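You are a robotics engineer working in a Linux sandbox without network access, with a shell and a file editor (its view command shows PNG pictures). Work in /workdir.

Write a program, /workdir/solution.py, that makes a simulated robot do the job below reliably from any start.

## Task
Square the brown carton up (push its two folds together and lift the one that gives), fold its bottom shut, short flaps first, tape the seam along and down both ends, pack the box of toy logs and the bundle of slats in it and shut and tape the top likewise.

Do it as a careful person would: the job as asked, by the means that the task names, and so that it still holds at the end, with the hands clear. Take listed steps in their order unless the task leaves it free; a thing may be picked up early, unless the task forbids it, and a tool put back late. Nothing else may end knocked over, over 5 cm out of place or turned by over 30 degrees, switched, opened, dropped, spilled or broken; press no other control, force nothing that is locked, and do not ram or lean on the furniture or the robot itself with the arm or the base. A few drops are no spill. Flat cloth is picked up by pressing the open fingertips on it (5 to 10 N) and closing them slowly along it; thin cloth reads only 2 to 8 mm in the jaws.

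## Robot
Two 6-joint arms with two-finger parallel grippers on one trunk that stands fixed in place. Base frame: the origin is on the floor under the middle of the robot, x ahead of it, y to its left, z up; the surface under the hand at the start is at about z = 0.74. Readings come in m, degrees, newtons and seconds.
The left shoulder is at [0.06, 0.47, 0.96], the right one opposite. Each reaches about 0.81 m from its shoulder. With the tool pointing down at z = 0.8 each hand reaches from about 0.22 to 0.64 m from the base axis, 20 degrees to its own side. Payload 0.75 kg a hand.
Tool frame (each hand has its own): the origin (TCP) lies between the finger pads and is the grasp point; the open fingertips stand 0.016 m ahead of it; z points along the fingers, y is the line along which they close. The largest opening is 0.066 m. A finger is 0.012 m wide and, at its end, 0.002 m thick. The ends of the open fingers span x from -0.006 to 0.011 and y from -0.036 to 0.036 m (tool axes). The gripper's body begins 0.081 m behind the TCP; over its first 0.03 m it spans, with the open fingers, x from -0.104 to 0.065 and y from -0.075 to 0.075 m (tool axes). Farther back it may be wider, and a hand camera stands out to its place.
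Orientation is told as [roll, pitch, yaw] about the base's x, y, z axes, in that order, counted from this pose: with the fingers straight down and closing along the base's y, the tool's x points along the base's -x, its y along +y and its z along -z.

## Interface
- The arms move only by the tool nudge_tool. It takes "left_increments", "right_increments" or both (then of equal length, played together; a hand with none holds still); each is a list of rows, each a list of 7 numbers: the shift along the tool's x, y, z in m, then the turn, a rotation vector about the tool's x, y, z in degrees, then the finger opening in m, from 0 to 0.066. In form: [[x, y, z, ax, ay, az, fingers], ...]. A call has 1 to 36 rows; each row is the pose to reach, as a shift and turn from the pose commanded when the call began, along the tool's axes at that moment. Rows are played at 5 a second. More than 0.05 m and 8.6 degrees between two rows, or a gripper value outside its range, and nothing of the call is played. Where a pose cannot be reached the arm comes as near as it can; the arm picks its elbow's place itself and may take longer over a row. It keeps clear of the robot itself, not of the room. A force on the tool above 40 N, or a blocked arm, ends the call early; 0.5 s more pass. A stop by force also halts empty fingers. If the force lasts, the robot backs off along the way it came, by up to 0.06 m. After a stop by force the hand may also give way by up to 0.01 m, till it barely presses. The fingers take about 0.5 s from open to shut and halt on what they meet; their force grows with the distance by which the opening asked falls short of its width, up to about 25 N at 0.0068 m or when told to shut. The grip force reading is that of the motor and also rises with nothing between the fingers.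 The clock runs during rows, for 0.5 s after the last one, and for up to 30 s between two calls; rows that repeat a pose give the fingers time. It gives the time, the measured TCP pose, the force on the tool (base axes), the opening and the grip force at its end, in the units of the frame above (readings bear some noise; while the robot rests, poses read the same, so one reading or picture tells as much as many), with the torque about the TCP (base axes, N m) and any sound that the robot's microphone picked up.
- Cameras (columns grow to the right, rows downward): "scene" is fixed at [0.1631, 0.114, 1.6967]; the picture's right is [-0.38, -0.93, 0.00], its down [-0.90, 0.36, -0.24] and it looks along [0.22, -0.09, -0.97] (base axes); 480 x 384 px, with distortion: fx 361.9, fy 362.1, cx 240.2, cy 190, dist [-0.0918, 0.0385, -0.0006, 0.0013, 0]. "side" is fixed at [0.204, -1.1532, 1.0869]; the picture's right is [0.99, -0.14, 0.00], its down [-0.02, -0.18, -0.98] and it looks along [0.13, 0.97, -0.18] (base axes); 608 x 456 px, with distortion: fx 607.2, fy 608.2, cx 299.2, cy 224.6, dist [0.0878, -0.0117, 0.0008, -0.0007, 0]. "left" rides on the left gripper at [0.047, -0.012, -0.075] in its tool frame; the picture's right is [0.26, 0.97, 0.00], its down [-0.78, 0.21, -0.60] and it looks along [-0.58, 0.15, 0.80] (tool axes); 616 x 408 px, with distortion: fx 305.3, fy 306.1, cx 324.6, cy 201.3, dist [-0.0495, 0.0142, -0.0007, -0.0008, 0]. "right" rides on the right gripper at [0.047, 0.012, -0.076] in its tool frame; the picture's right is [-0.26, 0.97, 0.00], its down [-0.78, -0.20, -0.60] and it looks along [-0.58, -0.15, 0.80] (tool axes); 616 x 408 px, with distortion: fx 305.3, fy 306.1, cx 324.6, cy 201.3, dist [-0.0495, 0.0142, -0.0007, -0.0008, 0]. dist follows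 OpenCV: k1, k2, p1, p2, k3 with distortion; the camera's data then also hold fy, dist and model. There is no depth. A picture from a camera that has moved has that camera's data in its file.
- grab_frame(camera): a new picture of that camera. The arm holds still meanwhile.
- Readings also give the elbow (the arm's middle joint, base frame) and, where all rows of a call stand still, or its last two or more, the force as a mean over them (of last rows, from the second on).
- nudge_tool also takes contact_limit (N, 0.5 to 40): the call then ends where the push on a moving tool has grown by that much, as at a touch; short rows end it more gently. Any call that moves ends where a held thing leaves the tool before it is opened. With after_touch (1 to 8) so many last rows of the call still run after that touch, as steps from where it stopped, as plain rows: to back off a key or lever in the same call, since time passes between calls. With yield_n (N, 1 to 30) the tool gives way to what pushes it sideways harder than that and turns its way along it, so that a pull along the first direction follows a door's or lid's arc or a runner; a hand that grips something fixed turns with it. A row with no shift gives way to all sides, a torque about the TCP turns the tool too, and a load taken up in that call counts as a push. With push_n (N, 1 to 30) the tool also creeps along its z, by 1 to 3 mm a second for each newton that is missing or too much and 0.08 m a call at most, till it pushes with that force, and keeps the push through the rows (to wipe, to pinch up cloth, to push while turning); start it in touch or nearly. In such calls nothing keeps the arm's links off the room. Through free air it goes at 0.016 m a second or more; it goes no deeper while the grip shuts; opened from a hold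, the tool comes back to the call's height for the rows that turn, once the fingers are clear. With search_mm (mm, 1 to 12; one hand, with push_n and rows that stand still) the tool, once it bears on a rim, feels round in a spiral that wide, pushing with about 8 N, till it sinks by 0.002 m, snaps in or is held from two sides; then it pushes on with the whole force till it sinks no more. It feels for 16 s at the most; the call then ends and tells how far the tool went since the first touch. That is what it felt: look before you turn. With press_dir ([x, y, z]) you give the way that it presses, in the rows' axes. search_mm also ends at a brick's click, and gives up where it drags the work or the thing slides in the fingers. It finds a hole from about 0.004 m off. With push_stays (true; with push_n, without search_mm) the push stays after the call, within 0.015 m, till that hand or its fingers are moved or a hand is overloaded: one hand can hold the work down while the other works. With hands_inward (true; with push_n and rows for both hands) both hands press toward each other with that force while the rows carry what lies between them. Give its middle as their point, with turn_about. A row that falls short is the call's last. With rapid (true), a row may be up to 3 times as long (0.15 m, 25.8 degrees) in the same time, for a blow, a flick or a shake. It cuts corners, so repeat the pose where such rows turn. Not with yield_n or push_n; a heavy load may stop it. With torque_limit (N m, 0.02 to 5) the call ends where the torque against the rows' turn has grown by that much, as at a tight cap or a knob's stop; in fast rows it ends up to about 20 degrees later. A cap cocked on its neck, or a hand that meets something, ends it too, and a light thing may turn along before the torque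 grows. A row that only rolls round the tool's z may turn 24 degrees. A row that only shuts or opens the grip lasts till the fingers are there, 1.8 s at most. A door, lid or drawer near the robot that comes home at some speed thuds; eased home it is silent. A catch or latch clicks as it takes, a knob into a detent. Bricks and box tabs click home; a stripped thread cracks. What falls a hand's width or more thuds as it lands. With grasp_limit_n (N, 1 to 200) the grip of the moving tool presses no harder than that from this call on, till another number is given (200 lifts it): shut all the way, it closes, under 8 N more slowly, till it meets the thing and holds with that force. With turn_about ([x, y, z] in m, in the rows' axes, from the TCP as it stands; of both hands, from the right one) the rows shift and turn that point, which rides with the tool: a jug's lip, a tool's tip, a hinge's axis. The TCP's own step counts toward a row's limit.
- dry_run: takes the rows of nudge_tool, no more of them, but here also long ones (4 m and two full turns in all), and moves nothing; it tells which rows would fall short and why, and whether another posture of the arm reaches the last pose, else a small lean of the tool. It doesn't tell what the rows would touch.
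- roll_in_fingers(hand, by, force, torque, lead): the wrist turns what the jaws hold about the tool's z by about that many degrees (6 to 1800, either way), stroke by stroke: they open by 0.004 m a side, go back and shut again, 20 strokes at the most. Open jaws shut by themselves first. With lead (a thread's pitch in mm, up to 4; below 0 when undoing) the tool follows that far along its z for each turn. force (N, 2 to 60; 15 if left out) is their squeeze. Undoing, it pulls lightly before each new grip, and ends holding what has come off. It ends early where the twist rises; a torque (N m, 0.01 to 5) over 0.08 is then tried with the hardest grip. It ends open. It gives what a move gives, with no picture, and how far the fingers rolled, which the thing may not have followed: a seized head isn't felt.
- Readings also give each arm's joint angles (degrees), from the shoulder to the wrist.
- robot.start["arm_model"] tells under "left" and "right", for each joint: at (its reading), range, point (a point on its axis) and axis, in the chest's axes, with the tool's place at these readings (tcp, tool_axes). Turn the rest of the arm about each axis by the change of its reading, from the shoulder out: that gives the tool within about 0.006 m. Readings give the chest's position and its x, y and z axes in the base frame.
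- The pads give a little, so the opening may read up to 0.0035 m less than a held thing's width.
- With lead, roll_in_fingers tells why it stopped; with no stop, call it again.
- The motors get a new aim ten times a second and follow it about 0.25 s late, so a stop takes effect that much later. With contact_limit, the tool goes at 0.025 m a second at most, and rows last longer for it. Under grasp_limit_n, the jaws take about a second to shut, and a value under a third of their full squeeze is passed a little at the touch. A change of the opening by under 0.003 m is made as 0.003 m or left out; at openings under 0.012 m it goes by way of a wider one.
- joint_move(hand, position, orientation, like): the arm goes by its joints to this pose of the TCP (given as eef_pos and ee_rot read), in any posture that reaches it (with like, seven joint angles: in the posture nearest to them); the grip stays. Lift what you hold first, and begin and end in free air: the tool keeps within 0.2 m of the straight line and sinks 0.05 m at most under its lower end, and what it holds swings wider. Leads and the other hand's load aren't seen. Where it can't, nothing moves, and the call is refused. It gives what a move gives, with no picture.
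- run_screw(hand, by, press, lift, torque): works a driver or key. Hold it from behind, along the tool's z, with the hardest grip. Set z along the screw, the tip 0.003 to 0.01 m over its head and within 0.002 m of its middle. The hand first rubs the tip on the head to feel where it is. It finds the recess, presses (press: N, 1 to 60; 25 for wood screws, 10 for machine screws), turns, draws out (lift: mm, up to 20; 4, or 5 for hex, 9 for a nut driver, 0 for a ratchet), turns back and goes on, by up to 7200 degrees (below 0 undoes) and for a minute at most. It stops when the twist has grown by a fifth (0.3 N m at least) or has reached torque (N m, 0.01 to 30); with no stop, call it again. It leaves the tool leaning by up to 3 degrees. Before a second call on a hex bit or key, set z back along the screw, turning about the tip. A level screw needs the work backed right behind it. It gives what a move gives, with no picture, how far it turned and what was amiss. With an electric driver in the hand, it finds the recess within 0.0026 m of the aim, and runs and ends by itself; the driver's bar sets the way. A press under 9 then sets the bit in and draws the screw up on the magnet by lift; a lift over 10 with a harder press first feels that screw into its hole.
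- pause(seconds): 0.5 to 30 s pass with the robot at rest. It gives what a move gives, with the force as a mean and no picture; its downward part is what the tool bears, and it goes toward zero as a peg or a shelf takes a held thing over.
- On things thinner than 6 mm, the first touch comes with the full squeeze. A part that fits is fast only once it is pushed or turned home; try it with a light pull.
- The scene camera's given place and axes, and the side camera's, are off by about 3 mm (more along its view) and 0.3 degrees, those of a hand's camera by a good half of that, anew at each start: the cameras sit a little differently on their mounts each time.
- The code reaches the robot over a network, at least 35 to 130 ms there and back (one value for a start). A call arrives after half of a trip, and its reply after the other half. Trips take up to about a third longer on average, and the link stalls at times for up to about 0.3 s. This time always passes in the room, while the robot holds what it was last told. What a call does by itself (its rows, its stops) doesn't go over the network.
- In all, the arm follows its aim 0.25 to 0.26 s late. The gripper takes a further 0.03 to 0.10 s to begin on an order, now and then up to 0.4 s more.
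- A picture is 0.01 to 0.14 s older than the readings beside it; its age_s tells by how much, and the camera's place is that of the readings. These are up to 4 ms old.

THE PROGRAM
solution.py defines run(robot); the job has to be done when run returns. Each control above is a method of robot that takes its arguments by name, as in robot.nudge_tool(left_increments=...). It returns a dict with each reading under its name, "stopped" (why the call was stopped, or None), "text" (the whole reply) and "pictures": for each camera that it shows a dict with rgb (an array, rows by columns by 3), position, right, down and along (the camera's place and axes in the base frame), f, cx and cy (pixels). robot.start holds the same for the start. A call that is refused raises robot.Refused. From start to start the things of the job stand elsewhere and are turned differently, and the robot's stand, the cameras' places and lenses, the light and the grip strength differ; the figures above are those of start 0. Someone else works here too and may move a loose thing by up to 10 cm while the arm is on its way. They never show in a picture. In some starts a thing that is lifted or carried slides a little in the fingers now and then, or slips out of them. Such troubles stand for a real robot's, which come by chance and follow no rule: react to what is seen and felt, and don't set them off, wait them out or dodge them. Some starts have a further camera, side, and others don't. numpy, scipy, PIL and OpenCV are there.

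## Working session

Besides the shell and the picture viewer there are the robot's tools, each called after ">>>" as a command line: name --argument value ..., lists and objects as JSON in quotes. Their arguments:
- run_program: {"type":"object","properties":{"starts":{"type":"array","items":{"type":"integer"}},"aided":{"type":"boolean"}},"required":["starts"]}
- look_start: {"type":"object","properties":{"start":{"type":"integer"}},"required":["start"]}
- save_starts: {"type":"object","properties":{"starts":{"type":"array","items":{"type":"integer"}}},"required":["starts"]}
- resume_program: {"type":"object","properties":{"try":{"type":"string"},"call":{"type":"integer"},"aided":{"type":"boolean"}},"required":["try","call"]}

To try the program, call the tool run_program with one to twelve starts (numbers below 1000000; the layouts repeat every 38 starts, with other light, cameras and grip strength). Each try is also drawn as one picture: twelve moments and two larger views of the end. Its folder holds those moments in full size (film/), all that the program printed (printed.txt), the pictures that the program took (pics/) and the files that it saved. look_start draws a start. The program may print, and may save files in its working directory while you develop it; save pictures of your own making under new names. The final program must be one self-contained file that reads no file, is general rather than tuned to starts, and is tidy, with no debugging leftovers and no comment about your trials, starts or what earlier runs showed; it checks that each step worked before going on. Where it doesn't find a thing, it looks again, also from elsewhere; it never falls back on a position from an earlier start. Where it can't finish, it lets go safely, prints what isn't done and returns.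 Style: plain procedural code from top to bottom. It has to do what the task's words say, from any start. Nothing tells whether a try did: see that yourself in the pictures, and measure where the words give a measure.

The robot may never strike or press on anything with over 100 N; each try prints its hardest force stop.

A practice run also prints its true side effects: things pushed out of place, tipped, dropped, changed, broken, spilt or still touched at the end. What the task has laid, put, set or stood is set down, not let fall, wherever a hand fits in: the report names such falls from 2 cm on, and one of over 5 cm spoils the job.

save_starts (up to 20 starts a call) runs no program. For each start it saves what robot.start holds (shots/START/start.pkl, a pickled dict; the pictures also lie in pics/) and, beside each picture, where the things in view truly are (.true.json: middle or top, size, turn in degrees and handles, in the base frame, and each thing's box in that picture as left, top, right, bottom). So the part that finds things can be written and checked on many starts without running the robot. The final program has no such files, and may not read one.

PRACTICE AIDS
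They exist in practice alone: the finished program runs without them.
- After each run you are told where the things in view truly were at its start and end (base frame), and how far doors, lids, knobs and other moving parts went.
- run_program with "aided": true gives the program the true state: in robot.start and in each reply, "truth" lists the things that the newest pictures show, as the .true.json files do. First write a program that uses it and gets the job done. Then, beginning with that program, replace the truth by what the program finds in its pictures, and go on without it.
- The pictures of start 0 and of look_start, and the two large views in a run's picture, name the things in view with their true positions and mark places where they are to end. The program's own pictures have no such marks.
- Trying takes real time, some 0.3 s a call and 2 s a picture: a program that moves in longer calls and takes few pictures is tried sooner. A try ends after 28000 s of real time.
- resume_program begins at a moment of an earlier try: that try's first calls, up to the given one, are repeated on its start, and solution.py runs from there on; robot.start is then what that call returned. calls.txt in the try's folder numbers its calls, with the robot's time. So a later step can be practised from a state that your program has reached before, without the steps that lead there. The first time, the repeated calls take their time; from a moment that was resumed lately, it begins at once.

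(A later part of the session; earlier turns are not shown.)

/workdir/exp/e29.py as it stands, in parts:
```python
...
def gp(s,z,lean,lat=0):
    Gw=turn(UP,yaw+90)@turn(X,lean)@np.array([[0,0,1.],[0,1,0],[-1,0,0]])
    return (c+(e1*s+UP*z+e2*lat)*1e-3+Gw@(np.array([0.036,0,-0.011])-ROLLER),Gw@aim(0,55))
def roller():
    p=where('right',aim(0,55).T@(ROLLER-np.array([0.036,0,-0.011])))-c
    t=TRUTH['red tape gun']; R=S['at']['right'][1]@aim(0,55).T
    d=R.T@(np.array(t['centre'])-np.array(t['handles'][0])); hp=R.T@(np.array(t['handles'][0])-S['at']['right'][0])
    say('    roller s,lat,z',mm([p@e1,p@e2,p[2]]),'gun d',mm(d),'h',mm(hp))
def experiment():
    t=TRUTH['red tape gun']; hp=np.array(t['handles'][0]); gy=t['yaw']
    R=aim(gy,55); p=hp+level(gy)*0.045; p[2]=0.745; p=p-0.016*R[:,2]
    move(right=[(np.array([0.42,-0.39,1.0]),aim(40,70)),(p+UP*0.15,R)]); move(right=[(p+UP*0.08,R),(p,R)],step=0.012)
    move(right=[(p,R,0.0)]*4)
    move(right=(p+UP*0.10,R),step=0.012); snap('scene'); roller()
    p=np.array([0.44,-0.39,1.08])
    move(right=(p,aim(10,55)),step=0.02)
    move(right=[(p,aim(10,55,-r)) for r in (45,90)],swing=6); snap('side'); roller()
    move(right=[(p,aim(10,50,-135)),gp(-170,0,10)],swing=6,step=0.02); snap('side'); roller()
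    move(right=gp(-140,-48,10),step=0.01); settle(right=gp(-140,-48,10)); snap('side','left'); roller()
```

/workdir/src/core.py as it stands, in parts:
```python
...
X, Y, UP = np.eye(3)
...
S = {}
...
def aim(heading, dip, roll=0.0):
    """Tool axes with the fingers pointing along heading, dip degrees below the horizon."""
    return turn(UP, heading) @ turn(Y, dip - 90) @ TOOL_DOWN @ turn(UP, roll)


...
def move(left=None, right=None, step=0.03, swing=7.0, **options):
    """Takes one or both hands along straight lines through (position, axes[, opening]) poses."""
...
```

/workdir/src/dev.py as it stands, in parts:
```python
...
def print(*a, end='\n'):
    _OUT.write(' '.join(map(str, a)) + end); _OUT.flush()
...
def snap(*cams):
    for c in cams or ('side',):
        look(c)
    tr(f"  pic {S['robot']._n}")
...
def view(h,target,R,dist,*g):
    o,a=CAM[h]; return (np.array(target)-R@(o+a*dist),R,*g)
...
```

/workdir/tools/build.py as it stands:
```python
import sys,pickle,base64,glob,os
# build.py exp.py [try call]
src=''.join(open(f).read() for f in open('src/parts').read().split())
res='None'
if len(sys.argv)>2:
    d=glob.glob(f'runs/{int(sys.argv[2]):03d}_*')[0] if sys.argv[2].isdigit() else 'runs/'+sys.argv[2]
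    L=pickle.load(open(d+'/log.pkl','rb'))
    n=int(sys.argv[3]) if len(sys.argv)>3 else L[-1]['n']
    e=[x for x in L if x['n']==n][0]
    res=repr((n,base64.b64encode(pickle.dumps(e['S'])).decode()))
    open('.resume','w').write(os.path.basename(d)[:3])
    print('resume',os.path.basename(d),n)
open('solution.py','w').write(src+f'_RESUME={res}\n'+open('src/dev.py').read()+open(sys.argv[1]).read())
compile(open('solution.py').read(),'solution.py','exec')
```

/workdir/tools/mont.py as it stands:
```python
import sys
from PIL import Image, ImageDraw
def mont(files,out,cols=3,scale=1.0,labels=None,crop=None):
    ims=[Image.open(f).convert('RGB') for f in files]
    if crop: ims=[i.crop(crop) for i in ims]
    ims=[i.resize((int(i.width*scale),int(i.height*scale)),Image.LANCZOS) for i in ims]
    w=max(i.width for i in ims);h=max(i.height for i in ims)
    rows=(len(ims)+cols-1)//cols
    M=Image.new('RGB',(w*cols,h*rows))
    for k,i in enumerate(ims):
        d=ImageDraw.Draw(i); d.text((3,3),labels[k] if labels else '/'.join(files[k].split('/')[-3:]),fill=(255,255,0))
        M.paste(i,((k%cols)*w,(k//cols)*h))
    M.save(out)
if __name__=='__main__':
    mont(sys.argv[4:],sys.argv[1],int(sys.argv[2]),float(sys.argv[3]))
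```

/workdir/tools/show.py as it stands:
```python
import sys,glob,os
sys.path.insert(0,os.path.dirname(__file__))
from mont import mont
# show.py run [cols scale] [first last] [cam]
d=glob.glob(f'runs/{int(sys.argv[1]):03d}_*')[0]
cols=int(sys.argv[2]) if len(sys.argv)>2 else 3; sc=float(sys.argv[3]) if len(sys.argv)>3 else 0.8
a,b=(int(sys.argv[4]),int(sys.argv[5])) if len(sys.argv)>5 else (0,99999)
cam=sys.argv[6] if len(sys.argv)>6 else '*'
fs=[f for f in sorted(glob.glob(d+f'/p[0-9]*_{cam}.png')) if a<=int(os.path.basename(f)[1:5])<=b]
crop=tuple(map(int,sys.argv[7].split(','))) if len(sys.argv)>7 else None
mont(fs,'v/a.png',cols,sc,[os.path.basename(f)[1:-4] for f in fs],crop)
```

View /workdir/v/a.png

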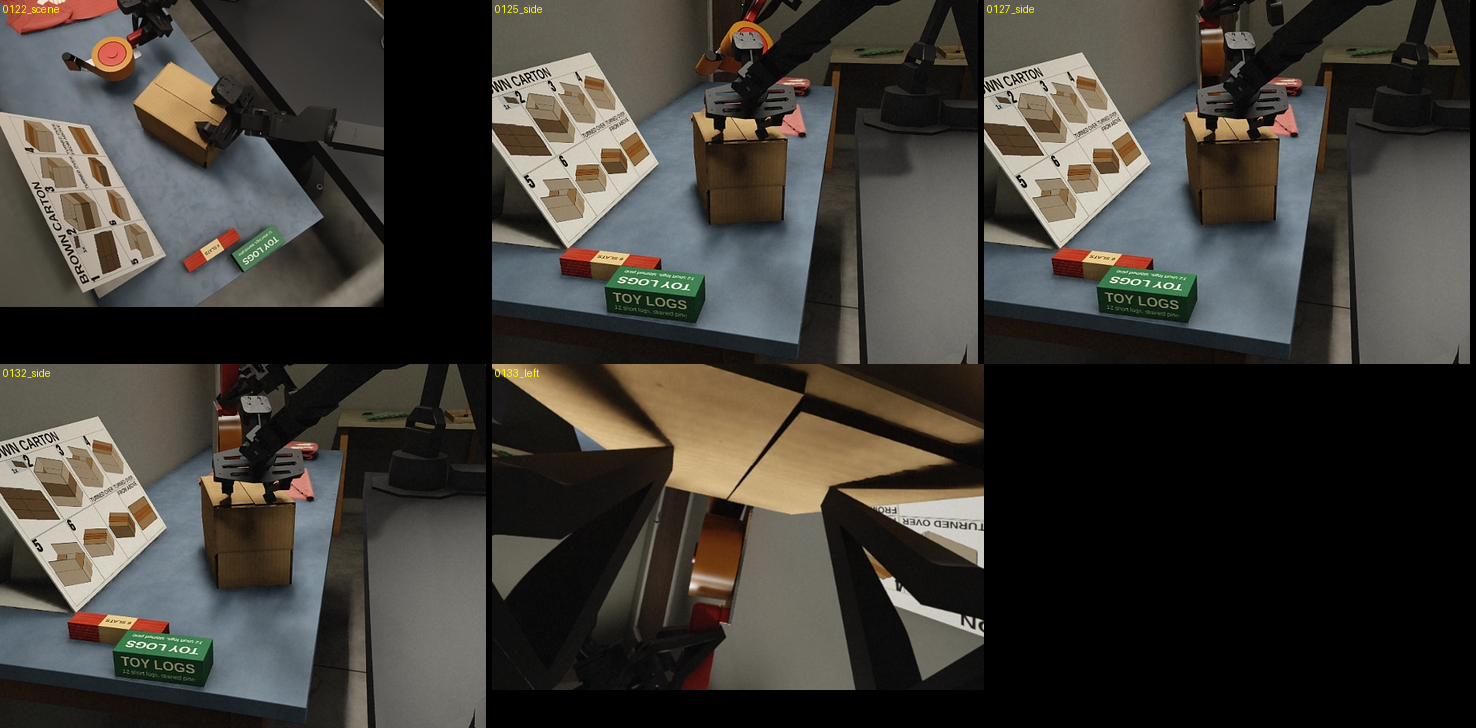

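```bash
cd /workdir; python3 - <<'E'
s=open('exp/e29.py').read()
s=s[:s.index("def experiment")]+'''def experiment():
    for ws in ([(-125,-42,10)],[(-110,-42,10)],[(-110,-20,10)],[(-112,0,10),(-112,6,12)],[(-105,8,15),(-95,4,15)],[(-60,2,15)],[(-30,2,15)]):
        move(right=[gp(*w) for w in ws],step=0.004); snap('left'); roller()
    snap('scene')
'''
open('exp/e30.py','w').write(s)
E
python3 tools/build.py exp/e30.py 34 133 && python3 tools/fake.py
```

```text
resume 034_start2 133
fake time 14 ok
right [  35.   -7.   96.  -46.   25. -146.] [  54.    2.  112.  -34.   47. -130.]
```

>>> resume_program --try "034_start2" --call 133 --aided true

```text
start 2: the program ran to its end; ended at 189 s after 15 calls; force stops 0; side effects: order carton back bottom is still touched; order carton front bottom is still touched; tape gun is still touched; picture: runs/035_start2/film.png
truly, at the start (base frame, m): brown carton middle [0.437, -0.01, 0.742], turned -90.0 degrees; box of toy logs middle [0.446, 0.238, 0.761], turned 2.0 degrees; brown carton inside top [0.397, -0.01, 0.813], turned -90.0 degrees; bundle of slats middle [0.542, 0.18, 0.755], turned 0.0 degrees; brown carton front bottom flap middle [0.356, -0.01, 0.742], turned to 0.0 degrees (shut 90.0, open 0.0); brown carton left bottom flap middle [0.36, 0.025, 0.748], turned to 0.0 degrees (shut 90.0, open 0.0); brown carton back bottom flap middle [0.356, -0.15, 0.751], turned to 0.0 degrees (shut 90.0, open 0.0); brown carton left wall middle [0.437, 0.025, 0.748], turned to 2.0 degrees (shut 90.0, open 0.0); brown carton back wall middle [0.437, -0.15, 0.751], turned to 178.0 degrees (shut 90.0, open 0.0); brown carton left top flap middle [0.514, 0.025, 0.748], turned to 0.0 degrees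 (shut 90.0, open 0.0); brown carton front top flap middle [0.518, -0.01, 0.742], turned to 0.0 degrees (shut 90.0, open 0.0); brown carton back top flap middle [0.518, -0.15, 0.751], turned to 0.0 degrees (shut 90.0, open 0.0); red tape gun middle [0.456, -0.364, 0.769], turned 0.0 degrees; carton leaflet middle [0.741, -0.08, 0.873], turned -90.0 degrees
truly, at the end (base frame, m): brown carton middle [0.348, -0.156, 0.856], turned -67.0 degrees; box of toy logs middle [0.446, 0.238, 0.761], turned 2.0 degrees; brown carton inside top [0.414, -0.128, 0.896], turned -67.0 degrees; bundle of slats middle [0.542, 0.18, 0.755], turned 0.0 degrees; brown carton left bottom flap middle [0.386, -0.065, 0.898], turned to 90.0 degrees (shut 90.0, open 0.0); brown carton front bottom flap middle [0.381, -0.142, 0.902], turned to 90.3 degrees (shut 90.0, open 0.0); brown carton back bottom flap middle [0.45, -0.118, 0.902], turned to 90.3 degrees (shut 90.0, open 0.0); brown carton left wall middle [0.374, -0.032, 0.856], turned to 87.8 degrees (shut 90.0, open 0.0); red tape gun middle [0.441, -0.173, 1.065], turned -65.0 degrees; brown carton back wall middle [0.482, -0.104, 0.856], turned to 92.2 degrees (shut 90.0, open 0.0); brown carton right bottom flap middle [0.444, -0.195, 0.898], turned to 90.0 degrees (shut 90.0, open 0.0); brown carton left top flap middle [0.374, -0.032, 0.779], turned to -0.0 degrees (shut 90.0, open 0.0); brown carton back top flap middle [0.48, -0.105, 0.775], turned to 3.7 degrees (shut 90.0, open 0.0); brown carton front top flap middle [0.348, -0.156, 0.775], turned to 0.2 degrees (shut 90.0, open 0.0); carton leaflet middle [0.741, -0.08, 0.873], turned -90.0 degrees
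truly, parts that move: brown carton front bottom flap turns from 90 (shut) to 0 (open) degrees: 0 at the start, 0 to 90.3 on the way, 90.3 at the end; brown carton left bottom flap turns from 90 (shut) to 0 (open) degrees: 0 at the start, 0 to 90 on the way, 90 at the end; brown carton back bottom flap turns from 90 (shut) to 0 (open) degrees: 0 at the start, 0 to 90.3 on the way, 90.3 at the end; brown carton left wall turns from 90 (shut) to 0 (open) degrees: 2 at the start, 2 to 87.8 on the way, 87.8 at the end; brown carton back wall turns from 90 (shut) to 0 (open) degrees: 178 at the start, 92.2 to 178 on the way, 92.2 at the end; brown carton left top flap turns from 90 (shut) to 0 (open) degrees: 0 at the start, 0 to 0 on the way, -0 at the end; brown carton front top flap turns from 90 (shut) to 0 (open) degrees: 0 at the start, 0 to 0.2 on the way, 0.2 at the end; brown carton back top flap turns from 90 (shut) to 0 (open) degrees: 0 at the start, 0 to 4.1 on the way, 3.7 at the end
```

```bash
cd /workdir; cat runs/035_start2/log.txt | sed 's/ lt=-0//; s/ rt=-0//'; python3 tools/show.py 35 4 0.7
```

```text
#134 t176 | r [475 -241 1056] e[0 0 -5] a0.9 F[-7 -7 -7] w21.6
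  pic 135 lb=90 fb=90 bb=90 rb=90 bt=4 ft=0 lw=88 | C[ 348 -156  856] y-67 t90 | G[ 477 -264 1007] y-69 t90
    roller s,lat,z [-124   -3  -47] gun d [93 19 -1] h [-40  -5   7]
#136 t177 | r [471 -232 1056] e[2 -5 -6] a1.8 F[-6 -9 -6] w21.8
  pic 137 lb=90 fb=90 bb=90 rb=90 bt=4 ft=0 lw=88 | C[ 348 -156  856] y-67 t90 | G[ 474 -257 1007] y-70 t89
    roller s,lat,z [-120   -3  -48] gun d [93 19  0] h [-40  -5   6]
#138 t179 | r [471 -231 1072] e[2 -4 -11] a2.2 F[3 -3 -10] w21.6
  pic 139 lb=90 fb=90 bb=90 rb=90 bt=4 ft=0 lw=88 | C[ 348 -156  856] y-67 t90 | G[ 474 -256 1023] y-72 t89
    roller s,lat,z [-120   -5  -31] gun d [94 20  0] h [-40  -6   6]
#140 t181 | r [469 -225 1103] e[2 -3 -7] a1.4 F[-4 -7 -8] w21.6
  pic 141 lb=90 fb=90 bb=90 rb=90 bt=4 ft=0 lw=88 | C[ 348 -156  856] y-67 t90 | G[ 472 -251 1054] y-70 t89
    roller s,lat,z [-118   -3    0] gun d [94 19  0] h [-41  -6   7]
#142 t184 | r [460 -202 1105] e[4 -5 -2] a2.2 F[-3 -8 -4] w21.8 heard: rip
  pic 143 lb=90 fb=90 bb=90 rb=90 bt=4 ft=0 lw=88 | C[ 348 -156  856] y-67 t90 | G[ 466 -233 1059] y-68 t90
    roller s,lat,z [-108    0    3] gun d [93 23 -1] h [-40  -7   7]
#144 t186 | r [445 -166 1109] e[2 -2 4] a1.0 F[-6 -7 -3] w23.0
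  pic 145 lb=90 fb=90 bb=90 rb=90 bt=4 ft=0 lw=88 | C[ 348 -156  856] y-67 t90 | G[ 452 -200 1065] y-66 t90
    roller s,lat,z [-65   2   7] gun d [90 30  0] h [-38 -10   7]
#146 t189 | r [432 -139 1109] e[1 -2 5] a1.4 F[-3 -8 -1] w23.0 heard: rip
  pic 147 lb=90 fb=90 bb=90 rb=90 bt=4 ft=0 lw=88 | C[ 348 -156  856] y-67 t90 | G[ 441 -173 1065] y-65 t90
    roller s,lat,z [-37   3   7] gun d [90 31  0] h [-38 -11   6]
  pic 148 lb=90 fb=90 bb=90 rb=90 bt=4 ft=0 lw=88 | C[ 348 -156  856] y-67 t90 | G[ 441 -173 1065] y-65 t90
```

View /workdir/v/a.png

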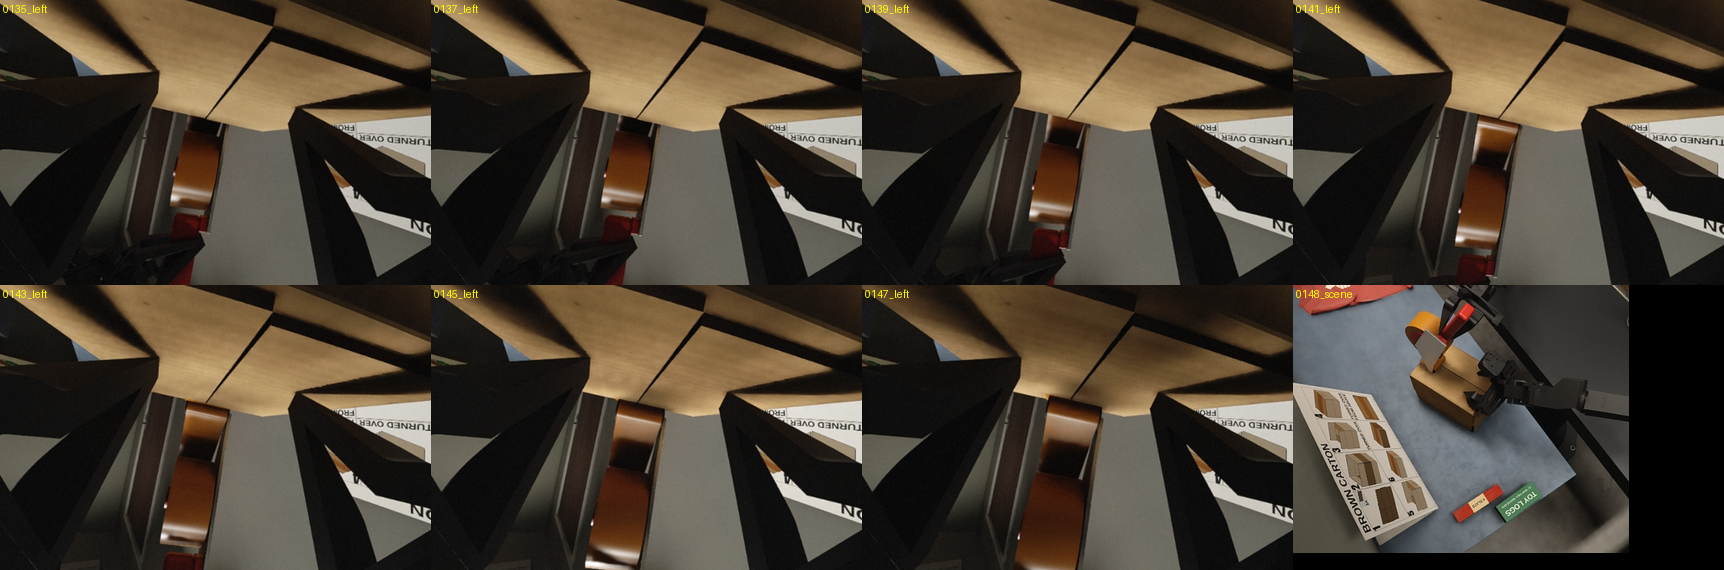

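```bash
cd /workdir; python3 - <<'E'
import cv2
a=cv2.imread('runs/035_start2/film.png'); print(a.shape)
E
ls runs/035_start2/film; cat runs/035_start2/calls.txt | tail -5
```

```text
(1000, 1280, 3)
00_147s.png
01_156s.png
02_156s.png
03_165s.png
04_165s.png
05_174s.png
06_174s.png
07_184s.png
08_184s.png
09_189s.png
10_189s.png
11_189s.png
144 186.3 s nudge_tool
145 186.4 s grab_frame
146 188.6 s nudge_tool
147 188.6 s grab_frame
148 188.7 s grab_frame
```

View /workdir/runs/035_start2/film.png

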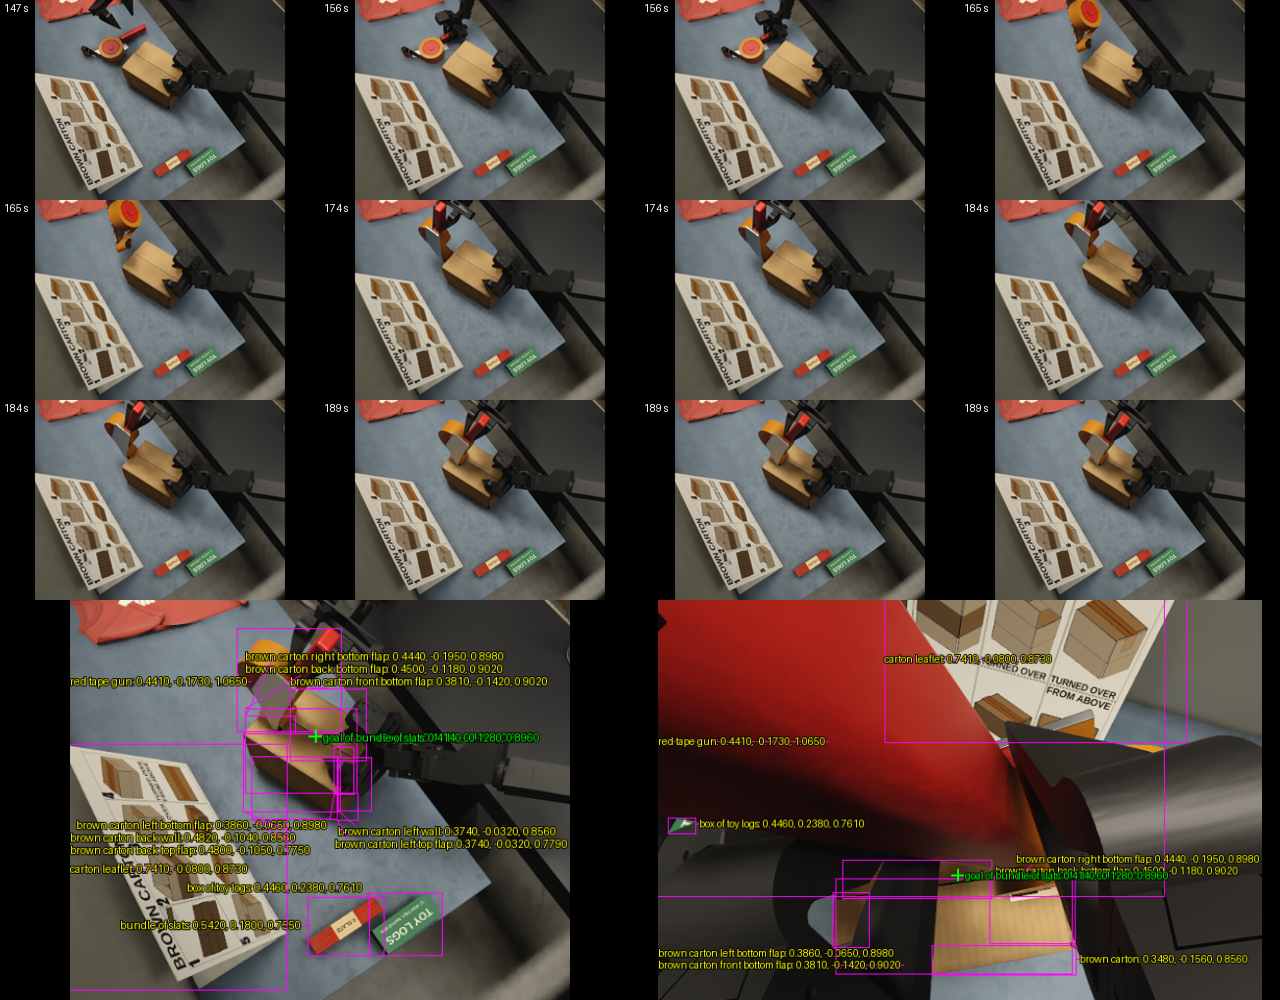

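```bash
cd /workdir; python3 - <<'E'
s=open('exp/e29.py').read()
s=s[:s.index("def experiment")]+'''def experiment():
    for ws in ([(-45,0,0),(-40,0,-10)],[(0,-2,-10)]):
        move(right=[gp(*w) for w in ws],step=0.004,swing=3); snap('scene'); roller()
    p,R=S['cmd']['left']
    move(left=[(p+UP*0.04,R),(p+UP*0.10+e1*0.12+e2*0.05,R)],step=0.01); snap('scene')
    for ws in ([(40,-2,-10)],[(80,-2,-10)],[(80,0,-30)],[(80,2,-45)],[(80,4,-55)],[(95,20,-55)],[(95,70,-30)]):
        move(right=[gp(*w) for w in ws],step=0.004,swing=3); snap('scene'); roller()
    move(right=gp(-250,70,10),step=0.02); snap('scene','side')
'''
open('exp/e31.py','w').write(s)
E
python3 tools/build.py exp/e31.py 35 148 && python3 tools/fake.py
```

```text
resume 035_start2 148
fake time 18 Traceback (most recent call last):
  File "solution.py", line 289, in run
    experiment()
    ~~~~~~~~~~^^
  File "solution.py", line 352, in experiment
    move(right=[gp(*w) for w in ws],step=0.004,swing=3); snap('scene'); roller()
    ~~~~^^^^^^^^^^^^^^^^^^^^^^^^^^^^^^^^^^^^^^^^^^^^^^^
  File "solution.py", line 191, in move
    return play({h: plan_rows(h, poses[h]) for h in paths}, **options)
                    ~~~~~~~~~^^^^^^^^^^^^^
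  File "solution.py", line 145, in plan_rows
    raise Unfinished(f"the {h} hand can't reach {np.round(p, 3)} {new}")
Unfinished: the right hand can't reach [ 0.445 -0.17   1.057] [  35.5351   -4.5681  115.6096   33.5332   10.6577 -181.2687]


right [  30.   -9.  101.  -33.   23. -163.] [  50.    0.  110.    1.   31. -121.]
left [ 45.   8. 105.  43.  25. -56.] [ 45.   8. 105.  43.  25. -56.]
```

```bash
cd /workdir; python3 - <<'E'
s=open('exp/e31.py').read()
s=s.replace("([(40,-2,-10)],[(80,-2,-10)],[(80,0,-30)],[(80,2,-45)],[(80,4,-55)],[(95,20,-55)],[(95,70,-30)])","([(50,-2,-10)],[(100,-2,-5)],[(115,0,20)],[(130,0,36)],[(135,-20,38)],[(130,-45,38)],[(130,-50,20)],[(150,-60,10)],[(160,40,10)])")
s=s.replace("move(right=gp(-250,70,10),step=0.02)","move(right=[gp(100,70,10),gp(-200,70,15)],step=0.02)")
open('exp/e31.py','w').write(s)
E
python3 tools/build.py exp/e31.py 35 148 && python3 tools/fake.py
```

```text
resume 035_start2 148
fake time 45 Traceback (most recent call last):
  File "solution.py", line 289, in run
    experiment()
    ~~~~~~~~~~^^
  File "solution.py", line 353, in experiment
    move(right=[gp(100,70,10),gp(-200,70,15)],step=0.02); snap('scene','side')
    ~~~~^^^^^^^^^^^^^^^^^^^^^^^^^^^^^^^^^^^^^^^^^^^^^^^^
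  File "solution.py", line 191, in move
    return play({h: plan_rows(h, poses[h]) for h in paths}, **options)
                    ~~~~~~~~~^^^^^^^^^^^^^
  File "solution.py", line 145, in plan_rows
    raise Unfinished(f"the {h} hand can't reach {np.round(p, 3)} {new}")
Unfinished: the right hand can't reach [ 0.497 -0.294  1.173] [  26.9104   -9.5066   96.141   -18.762    39.3576 -175.4267]


right [  30.   -9.   31.  -59.   23. -163.] [  79.   51.  110.    1.   86. -112.]
left [ 45.   8. 105.  43.  25. -56.] [ 45.   8. 105.  43.  25. -56.]
```

```bash
cd /workdir; python3 - <<'E'
s=open('exp/e31.py').read()
s=s.replace("gp(-200,70,15)],step=0.02); snap('scene','side')","gp(-190,70,25,-60)],step=0.02); snap('scene','side')")
open('exp/e31.py','w').write(s)
E
python3 tools/build.py exp/e31.py 35 148 && python3 tools/fake.py
```

```text
resume 035_start2 148
fake time 49 ok
right [  30.  -19.   31.  -59.   23. -163.] [  79.   51.  110.    1.   86. -112.]
left [ 45.   8. 105.  43.  25. -56.] [ 45.   8. 105.  43.  25. -56.]
```

>>> resume_program --try "035_start2" --call 148 --aided true

```text
start 2: the program ran to its end; ended at 239 s after 27 calls; force stops 0; side effects: tape gun is still touched; picture: runs/036_start2/film.png
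truly, at the start (base frame, m): brown carton middle [0.437, -0.01, 0.742], turned -90.0 degrees; box of toy logs middle [0.446, 0.238, 0.761], turned 2.0 degrees; brown carton inside top [0.397, -0.01, 0.813], turned -90.0 degrees; bundle of slats middle [0.542, 0.18, 0.755], turned 0.0 degrees; brown carton front bottom flap middle [0.356, -0.01, 0.742], turned to 0.0 degrees (shut 90.0, open 0.0); brown carton left bottom flap middle [0.36, 0.025, 0.748], turned to 0.0 degrees (shut 90.0, open 0.0); brown carton back bottom flap middle [0.356, -0.15, 0.751], turned to 0.0 degrees (shut 90.0, open 0.0); brown carton left wall middle [0.437, 0.025, 0.748], turned to 2.0 degrees (shut 90.0, open 0.0); brown carton back wall middle [0.437, -0.15, 0.751], turned to 178.0 degrees (shut 90.0, open 0.0); brown carton left top flap middle [0.514, 0.025, 0.748], turned to 0.0 degrees (shut 90.0, open 0.0); brown carton front top flap middle [0.518, -0.01, 0.742], turned to 0.0 degrees (shut 90.0, open 0.0); brown carton back top flap middle [0.518, -0.15, 0.751], turned to 0.0 degrees (shut 90.0, open 0.0); red tape gun middle [0.456, -0.364, 0.769], turned 0.0 degrees; carton leaflet middle [0.741, -0.08, 0.873], turned -90.0 degrees
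truly, at the end (base frame, m): brown carton middle [0.35, -0.179, 0.856], turned -66.0 degrees; box of toy logs middle [0.446, 0.238, 0.761], turned 2.0 degrees; brown carton inside top [0.416, -0.15, 0.896], turned -66.0 degrees; bundle of slats middle [0.542, 0.18, 0.755], turned 0.0 degrees; red tape gun middle [0.43, -0.309, 1.12], turned -74.0 degrees; brown carton left bottom flap middle [0.387, -0.088, 0.898], turned to 89.9 degrees (shut 90.0, open 0.0); brown carton left wall middle [0.374, -0.055, 0.856], turned to 87.8 degrees (shut 90.0, open 0.0); brown carton back bottom flap middle [0.451, -0.14, 0.902], turned to 90.2 degrees (shut 90.0, open 0.0); brown carton front bottom flap middle [0.383, -0.165, 0.902], turned to 90.2 degrees (shut 90.0, open 0.0); brown carton left top flap middle [0.374, -0.055, 0.779], turned to -0.0 degrees (shut 90.0, open 0.0); brown carton back wall middle [0.484, -0.126, 0.856], turned to 92.2 degrees (shut 90.0, open 0.0); brown carton right bottom flap middle [0.447, -0.217, 0.898], turned to 89.9 degrees (shut 90.0, open 0.0); brown carton back top flap middle [0.484, -0.125, 0.775], turned to -1.4 degrees (shut 90.0, open 0.0); brown carton front top flap middle [0.351, -0.179, 0.775], turned to 1.1 degrees (shut 90.0, open 0.0); carton leaflet middle [0.741, -0.08, 0.873], turned -90.0 degrees
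truly, parts that move: brown carton front bottom flap turns from 90 (shut) to 0 (open) degrees: 0 at the start, 0 to 90.3 on the way, 90.2 at the end; brown carton left bottom flap turns from 90 (shut) to 0 (open) degrees: 0 at the start, 0 to 90 on the way, 89.9 at the end; brown carton back bottom flap turns from 90 (shut) to 0 (open) degrees: 0 at the start, 0 to 90.3 on the way, 90.2 at the end; brown carton left wall turns from 90 (shut) to 0 (open) degrees: 2 at the start, 2 to 87.8 on the way, 87.8 at the end; brown carton back wall turns from 90 (shut) to 0 (open) degrees: 178 at the start, 92.2 to 178 on the way, 92.2 at the end; brown carton left top flap turns from 90 (shut) to 0 (open) degrees: 0 at the start, 0 to 0 on the way, -0 at the end; brown carton front top flap turns from 90 (shut) to 0 (open) degrees: 0 at the start, 0 to 3.8 on the way, 1.1 at the end; brown carton back top flap turns from 90 (shut) to 0 (open) degrees: 0 at the start, -1.4 to 3.8 on the way, -1.4 at the end
```

```bash
cd /workdir; cat runs/036_start2/log.txt | sed 's/ lt=-0//; s/ rt=-0//; s/ | G.*//'; python3 tools/show.py 36 5 1.2 0 9999 scene 100,30,380,270
```

```text
#149 t194 | r [468 -226 1100] e[0 -1 8] a1.9 F[7 4 4] w21.8 heard: rip
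  pic 150 lb=90 fb=90 bb=90 rb=90 bt=3 ft=1 lw=88 | C[ 347 -156  856] y-67 t90
    roller s,lat,z [-37   5   9] gun d [94 16  3] h [-39  -4   5]
#151 t197 | r [453 -189 1098] e[0 0 8] a2.1 F[-5 -6 0] w21.8 heard: rip
  pic 152 lb=90 fb=90 bb=90 rb=90 bt=3 ft=1 lw=88 | C[ 347 -156  856] y-67 t90
    roller s,lat,z [5 4 8] gun d [94 14  3] h [-39  -3   6]
#153 t202 | l [388 55 998] e[1 0 0] a0.4 F[7 -8 -1] w66.1
  pic 154 lb=90 rb=90 bb=90 fb=90 bt=3 ft=1 lw=88 | C[ 347 -156  856] y-67 t90
#155 t205 | r [434 -143 1097] e[1 0 8] a2.1 F[-5 -7 2] w21.8 heard: rip, rip
  pic 156 lb=90 bb=90 fb=90 rb=90 bt=3 ft=1 lw=88 | C[ 347 -156  856] y-67 t90
    roller s,lat,z [55  4  8] gun d [94 14  3] h [-39  -3   5]
#157 t209 | r [406 -80 1101] e[-1 1 6] a2.5 F[-3 -6 1] w22.0 heard: rip, rip
  pic 158 lb=90 bb=90 fb=90 rb=90 bt=3 ft=1 lw=88 | C[ 341 -139  870] y-67 t90
    roller s,lat,z [109   3   6] gun d [94 12  4] h [-38  -2   5]
#159 t215 | r [366  13 1107] e[-1 0 7] a2.4 F[-4 -11  0] w22.9
  pic 160 lb=90 bb=90 fb=90 rb=90 bt=2 ft=1 lw=88 | C[ 335 -125  879] y-67 t91
    roller s,lat,z [123   3   6] gun d [95  7  4] h [-41   0   5]
#161 t219 | r [354  64 1084] e[12 -11  1] a2.3 F[-2 -31 -7] w21.6
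  pic 162 lb=90 bb=90 fb=90 rb=90 bt=2 ft=2 lw=88 | C[ 346 -157  856] y-67 t90
    roller s,lat,z [116   5   1] gun d [93 16 -2] h [-40  -3   8]
#163 t221 | r [356  68 1081] e[19 -17 21] a4.3 F[2 -12 10] w21.6
  pic 164 lb=90 bb=90 fb=90 rb=90 bt=2 ft=2 lw=88 | C[ 346 -157  856] y-67 t90
    roller s,lat,z [116  11  -1] gun d [93 16 -1] h [-40  -3   8]
#165 t223 | r [353  67 1079] e[14 -14 44] a5.7 F[4 8 18] w21.6
  pic 166 lb=90 bb=90 fb=90 rb=90 bt=2 ft=2 lw=88 | C[ 346 -157  856] y-67 t90
    roller s,lat,z [122  17  -7] gun d [94 17 -1] h [-40  -4   8]
#167 t227 | r [361  26 1075] e[0 0 24] a2.8 F[4 15 11] w21.8 heard: snap
  pic 168 lb=90 bb=90 fb=90 rb=90 bt=-1 ft=4 lw=88 | C[ 344 -159  856] y-67 t90
    roller s,lat,z [131   9 -26] gun d [93 21  1] h [-40  -6   6]
#169 t229 | r [366  13 1036] e[-1 1 -8] a0.6 F[4 15 -2] w21.6
  pic 170 lb=90 bb=90 fb=90 rb=90 bt=-1 ft=1 lw=88 | C[ 350 -178  856] y-66 t90
    roller s,lat,z [152  -3 -67] gun d [94 18  3] h [-39  -5   5]
#171 t234 | r [363  23 1134] e[-1 1 -9] a0.9 F[-5 -14 -11] w21.6
  pic 172 lb=90 bb=90 fb=90 rb=90 bt=-1 ft=1 lw=88 | C[ 350 -179  856] y-66 t90
    roller s,lat,z [160  -3  31] gun d [93 19  3] h [-39  -5   6]
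#173 t239 | r [425 -274 1161] e[0 2 -6] a1.1 F[7 7 2] w21.6
  pic 175 lb=90 bb=90 fb=90 rb=90 bt=-1 ft=1 lw=88 | C[ 350 -179  856] y-66 t90
```

View /workdir/v/a.png

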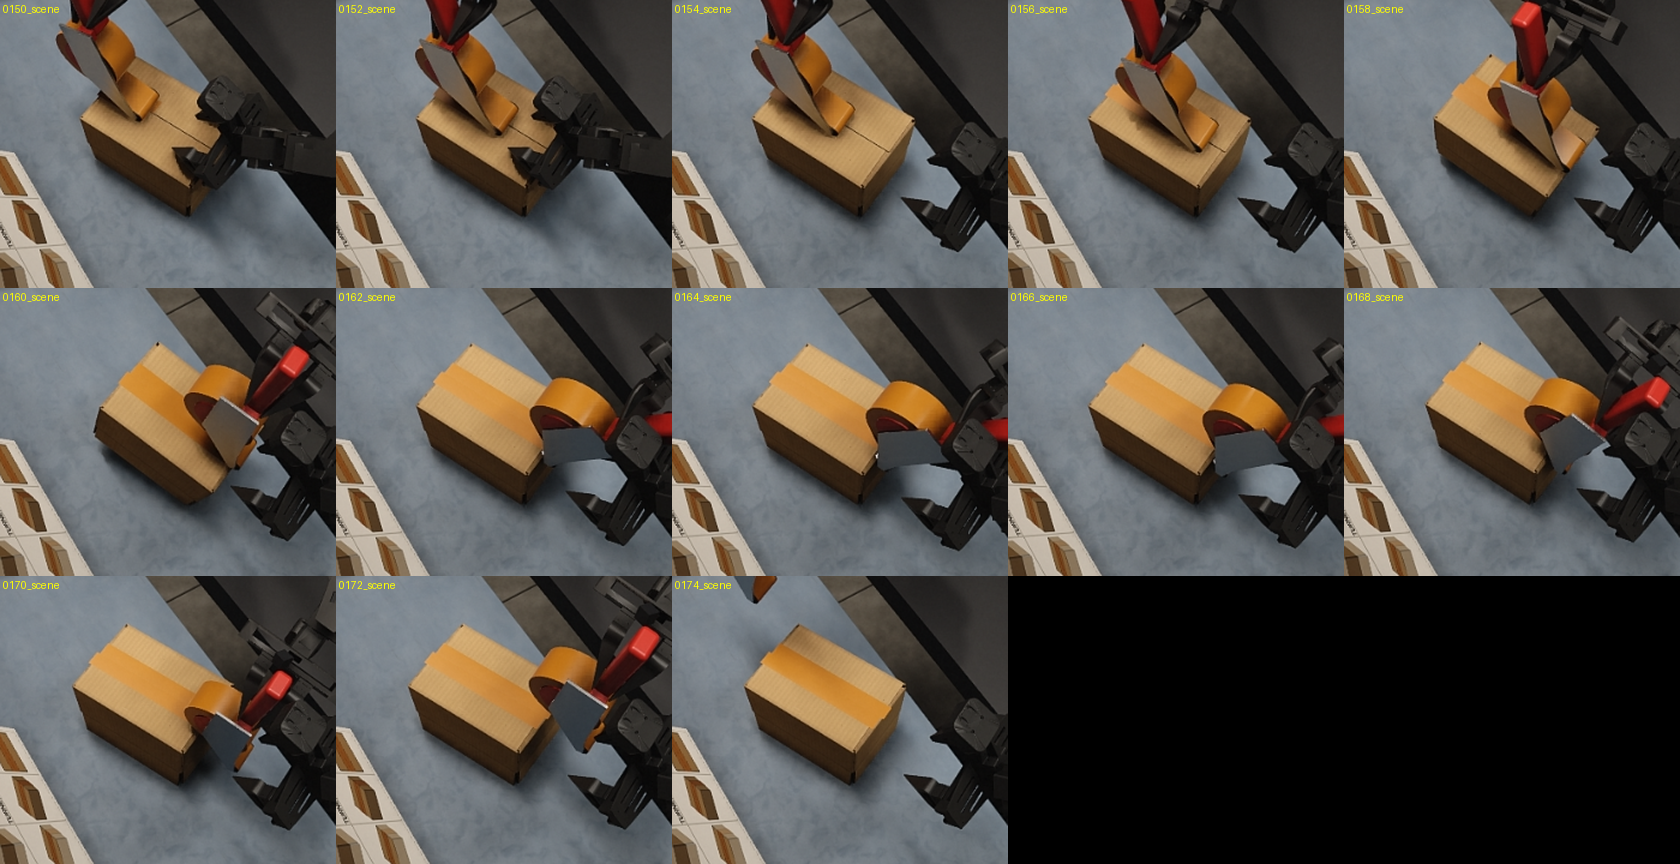

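```bash
cd /workdir; python3 - <<'E'
s=open('exp/e29.py').read()
s=s[:s.index("def experiment")]+'''def experiment():
    global c
    c=np.array([0.417,-0.152,0.904])
    move(right=(np.array([0.35,-0.42,1.16]),None),step=0.03)
    move(left=view('left',c+e1*0.109-UP*0.02,aim(-50,35),0.16),step=0.02); snap('left')
    move(left=[(np.array([0.35,0.0,1.0]),aim(-60,45)),view('left',c-e1*0.109,aim(-67,30),0.2)],step=0.02); snap('left')
    snap('side')
    R=aim(-1,55); p=np.array([0.411,-0.397,0.759])
    q=np.array([0.44,-0.43,1.12])
    move(right=[(q,aim(10,50,-135)),(q,aim(10,55,-90)),(q,aim(10,55,-45)),(q,aim(10,55)),(p+UP*0.15,R),(p+UP*0.04,R)],step=0.02,swing=6)
    move(right=(p+UP*0.004,R),step=0.008); move(right=[(p+UP*0.004,R,0.066)]*3+[(p+UP*0.15,R)],step=0.02); snap('scene')
    move(right=[(np.array([0.45,-0.36,1.0]),aim(50,60)),view('right',c-e1*0.109-UP*0.02,aim(100,38),0.15)],step=0.02); snap('right')
    move(right=view('right',c-e1*0.109-UP*0.02,aim(50,38),0.15),step=0.02); snap('right')
'''
open('exp/e32.py','w').write(s)
E
python3 tools/build.py exp/e32.py 36 175 && python3 tools/fake.py
```

```text
resume 036_start2 175
fake time 0 Traceback (most recent call last):
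  File "solution.py", line 289, in run
    experiment()
    ~~~~~~~~~~^^
  File "solution.py", line 349, in experiment
    move(right=(np.array([0.35,-0.42,1.16]),None),step=0.03)
    ~~~~^^^^^^^^^^^^^^^^^^^^^^^^^^^^^^^^^^^^^^^^^^^^^^^^^^^^
  File "solution.py", line 191, in move
    return play({h: plan_rows(h, poses[h]) for h in paths}, **options)
                    ~~~~~~~~~^^^^^^^^^^^^^
  File "solution.py", line 145, in plan_rows
    raise Unfinished(f"the {h} hand can't reach {np.round(p, 3)} {new}")
Unfinished: the right hand can't reach [ 0.375 -0.372  1.162] [  28.3568  -37.0273  121.169   -27.9871   42.63   -176.5265]
```

```bash
cd /workdir; python3 - <<'E'
s=open('exp/e32.py').read()
s=s.replace("    move(right=(np.array([0.35,-0.42,1.16]),None),step=0.03)\n","    move(right=(np.array([0.44,-0.43,1.14]),aim(10,50,-135)),step=0.03)\n")
s=s.replace("[(np.array([0.35,0.0,1.0]),aim(-60,45)),view('left',c-e1*0.109,aim(-67,30),0.2)]","[(np.array([0.35,0.0,1.0]),aim(-60,45))]")
open('exp/e32.py','w').write(s)
E
python3 tools/build.py exp/e32.py 36 175 && python3 tools/fake.py
```

```text
resume 036_start2 175
fake time 5 Traceback (most recent call last):
  File "solution.py", line 289, in run
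    experiment()
    ~~~~~~~~~~^^
  File "solution.py", line 351, in experiment
    move(left=[(np.array([0.35,0.0,1.0]),aim(-60,45))],step=0.02); snap('left')
    ~~~~^^^^^^^^^^^^^^^^^^^^^^^^^^^^^^^^^^^^^^^^^^^^^^^^^^^^^^^^^
  File "solution.py", line 191, in move
    return play({h: plan_rows(h, poses[h]) for h in paths}, **options)
                    ~~~~~~~~~^^^^^^^^^^^^^
  File "solution.py", line 145, in plan_rows
    raise Unfinished(f"the {h} hand can't reach {np.round(p, 3)} {new}")
Unfinished: the left hand can't reach [ 0.346 -0.001  0.982] [  58.8433   13.883    99.0553  179.2366  -20.6375 -179.1772]


right [   3.  -19.  103.    9.   56. -141.] [   3.  -19.  103.    9.   56. -141.]
left [ 66.  25. 112.  52. -17. -43.] [ 66.  25. 112.  52. -17. -43.]
```

```bash
cd /workdir; python3 - <<'E'
s=open('exp/e32.py').read()
s=s.replace("    move(left=[(np.array([0.35,0.0,1.0]),aim(-60,45))],step=0.02); snap('left')\n","")
open('exp/e32.py','w').write(s)
E
python3 tools/build.py exp/e32.py 36 175 && python3 tools/fake.py
```

```text
resume 036_start2 175
fake time 25 ok
right [  -1.  -19.  100. -145.   15. -141.] [ 17.  30. 143. 115.  73. 167.]
left [ 66.  25. 112.  52. -17. -43.] [ 66.  25. 112.  52. -17. -43.]
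```

>>> resume_program --try "036_start2" --call 175 --aided true

```text
start 2: the program ran to its end; ended at 264 s after 13 calls; force stops 0; side effects: order carton right is still touched; picture: runs/037_start2/film.png
truly, at the start (base frame, m): brown carton middle [0.437, -0.01, 0.742], turned -90.0 degrees; box of toy logs middle [0.446, 0.238, 0.761], turned 2.0 degrees; brown carton inside top [0.397, -0.01, 0.813], turned -90.0 degrees; bundle of slats middle [0.542, 0.18, 0.755], turned 0.0 degrees; brown carton front bottom flap middle [0.356, -0.01, 0.742], turned to 0.0 degrees (shut 90.0, open 0.0); brown carton left bottom flap middle [0.36, 0.025, 0.748], turned to 0.0 degrees (shut 90.0, open 0.0); brown carton back bottom flap middle [0.356, -0.15, 0.751], turned to 0.0 degrees (shut 90.0, open 0.0); brown carton left wall middle [0.437, 0.025, 0.748], turned to 2.0 degrees (shut 90.0, open 0.0); brown carton back wall middle [0.437, -0.15, 0.751], turned to 178.0 degrees (shut 90.0, open 0.0); brown carton left top flap middle [0.514, 0.025, 0.748], turned to 0.0 degrees (shut 90.0, open 0.0); brown carton front top flap middle [0.518, -0.01, 0.742], turned to 0.0 degrees (shut 90.0, open 0.0); brown carton back top flap middle [0.518, -0.15, 0.751], turned to 0.0 degrees (shut 90.0, open 0.0); red tape gun middle [0.456, -0.364, 0.769], turned 0.0 degrees; carton leaflet middle [0.741, -0.08, 0.873], turned -90.0 degrees
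truly, at the end (base frame, m): brown carton middle [0.344, -0.156, 0.856], turned -70.0 degrees; box of toy logs middle [0.446, 0.238, 0.761], turned 2.0 degrees; brown carton inside top [0.412, -0.131, 0.896], turned -70.0 degrees; bundle of slats middle [0.542, 0.18, 0.755], turned 0.0 degrees; brown carton left wall middle [0.376, -0.033, 0.856], turned to 87.8 degrees (shut 90.0, open 0.0); brown carton right wall middle [0.45, -0.233, 0.856], turned to 87.8 degrees (shut 90.0, open 0.0); brown carton left bottom flap middle [0.387, -0.067, 0.898], turned to 89.9 degrees (shut 90.0, open 0.0); brown carton right bottom flap middle [0.439, -0.2, 0.898], turned to 89.9 degrees (shut 90.0, open 0.0); brown carton left top flap middle [0.376, -0.033, 0.779], turned to -0.0 degrees (shut 90.0, open 0.0); brown carton right top flap middle [0.45, -0.233, 0.779], turned to -0.0 degrees (shut 90.0, open 0.0); brown carton front bottom flap middle [0.378, -0.143, 0.902], turned to 90.2 degrees (shut 90.0, open 0.0); red tape gun middle [0.465, -0.377, 0.769], turned 0.0 degrees; brown carton back bottom flap middle [0.447, -0.123, 0.902], turned to 90.2 degrees (shut 90.0, open 0.0); brown carton front top flap middle [0.345, -0.156, 0.775], turned to 1.1 degrees (shut 90.0, open 0.0); brown carton back wall middle [0.481, -0.111, 0.856], turned to 92.2 degrees (shut 90.0, open 0.0); brown carton back top flap middle [0.481, -0.11, 0.775], turned to -1.1 degrees (shut 90.0, open 0.0)
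truly, parts that move: brown carton front bottom flap turns from 90 (shut) to 0 (open) degrees: 0 at the start, 0 to 90.3 on the way, 90.2 at the end; brown carton left bottom flap turns from 90 (shut) to 0 (open) degrees: 0 at the start, 0 to 90 on the way, 89.9 at the end; brown carton back bottom flap turns from 90 (shut) to 0 (open) degrees: 0 at the start, 0 to 90.3 on the way, 90.2 at the end; brown carton left wall turns from 90 (shut) to 0 (open) degrees: 2 at the start, 2 to 87.8 on the way, 87.8 at the end; brown carton back wall turns from 90 (shut) to 0 (open) degrees: 178 at the start, 92.2 to 178 on the way, 92.2 at the end; brown carton left top flap turns from 90 (shut) to 0 (open) degrees: 0 at the start, 0 to 0 on the way, -0 at the end; brown carton front top flap turns from 90 (shut) to 0 (open) degrees: 0 at the start, 0 to 3.8 on the way, 1.1 at the end; brown carton back top flap turns from 90 (shut) to 0 (open) degrees: 0 at the start, -1.4 to 3.7 on the way, -1.1 at the end
```

```bash
cd /workdir; cat runs/037_start2/log.txt | sed 's/ lt=-0//; s/ rt=-0//; s/ | G.*//'; python3 tools/show.py 37 3 1
```

```text
#176 t242 | r [440 -429 1137] e[0 1 -3] a0.8 F[-8  0 -11] w21.8
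#177 t244 | l [319 -5 877] e[-1 1 0] a0.3 F[-4 8 4] w66.1
  pic 178 lb=90 fb=90 bb=90 rb=90 ft=1 bt=-1 lw=88 | C[ 350 -179  856] y-66 t90
  pic 179 lb=90 fb=90 bb=90 rb=90 ft=1 bt=-1 lw=88 | C[ 350 -179  856] y-66 t90
#180 t252 | r [409 -397 906] e[-2 0 -3] a0.7 F[1 1 1] w21.6
#181 t253 | r [408 -397 796] e[-3 0 -3] a0.6 F[2 0 -1] w21.6
#182 t255 | r [409 -396 761] e[-2 1 -2] a0.7 F[-5 -1 4] w21.6
#183 t258 | r [410 -398 907] e[-1 -1 -2] a0.4 F[0 -1 -6] w66.1
  pic 184 lb=90 fb=90 rb=90 bb=90 ft=1 bt=-1 lw=88 | C[ 350 -179  856] y-66 t90
#185 t262 | r [459 -313 881] e[-1 0 1] a0.2 F[-9 -1 1] w66.1
  pic 186 rb=90 lb=90 fb=90 bb=90 ft=1 bt=-1 lw=88 | C[ 350 -179  856] y-66 t90
#187 t264 | r [413 -291 879] e[0 1 0] a0.3 F[8 0 -4] w66.1
  pic 188 lb=90 rb=90 fb=90 bb=90 ft=1 bt=-1 lw=88 | C[ 344 -156  856] y-70 t90
```

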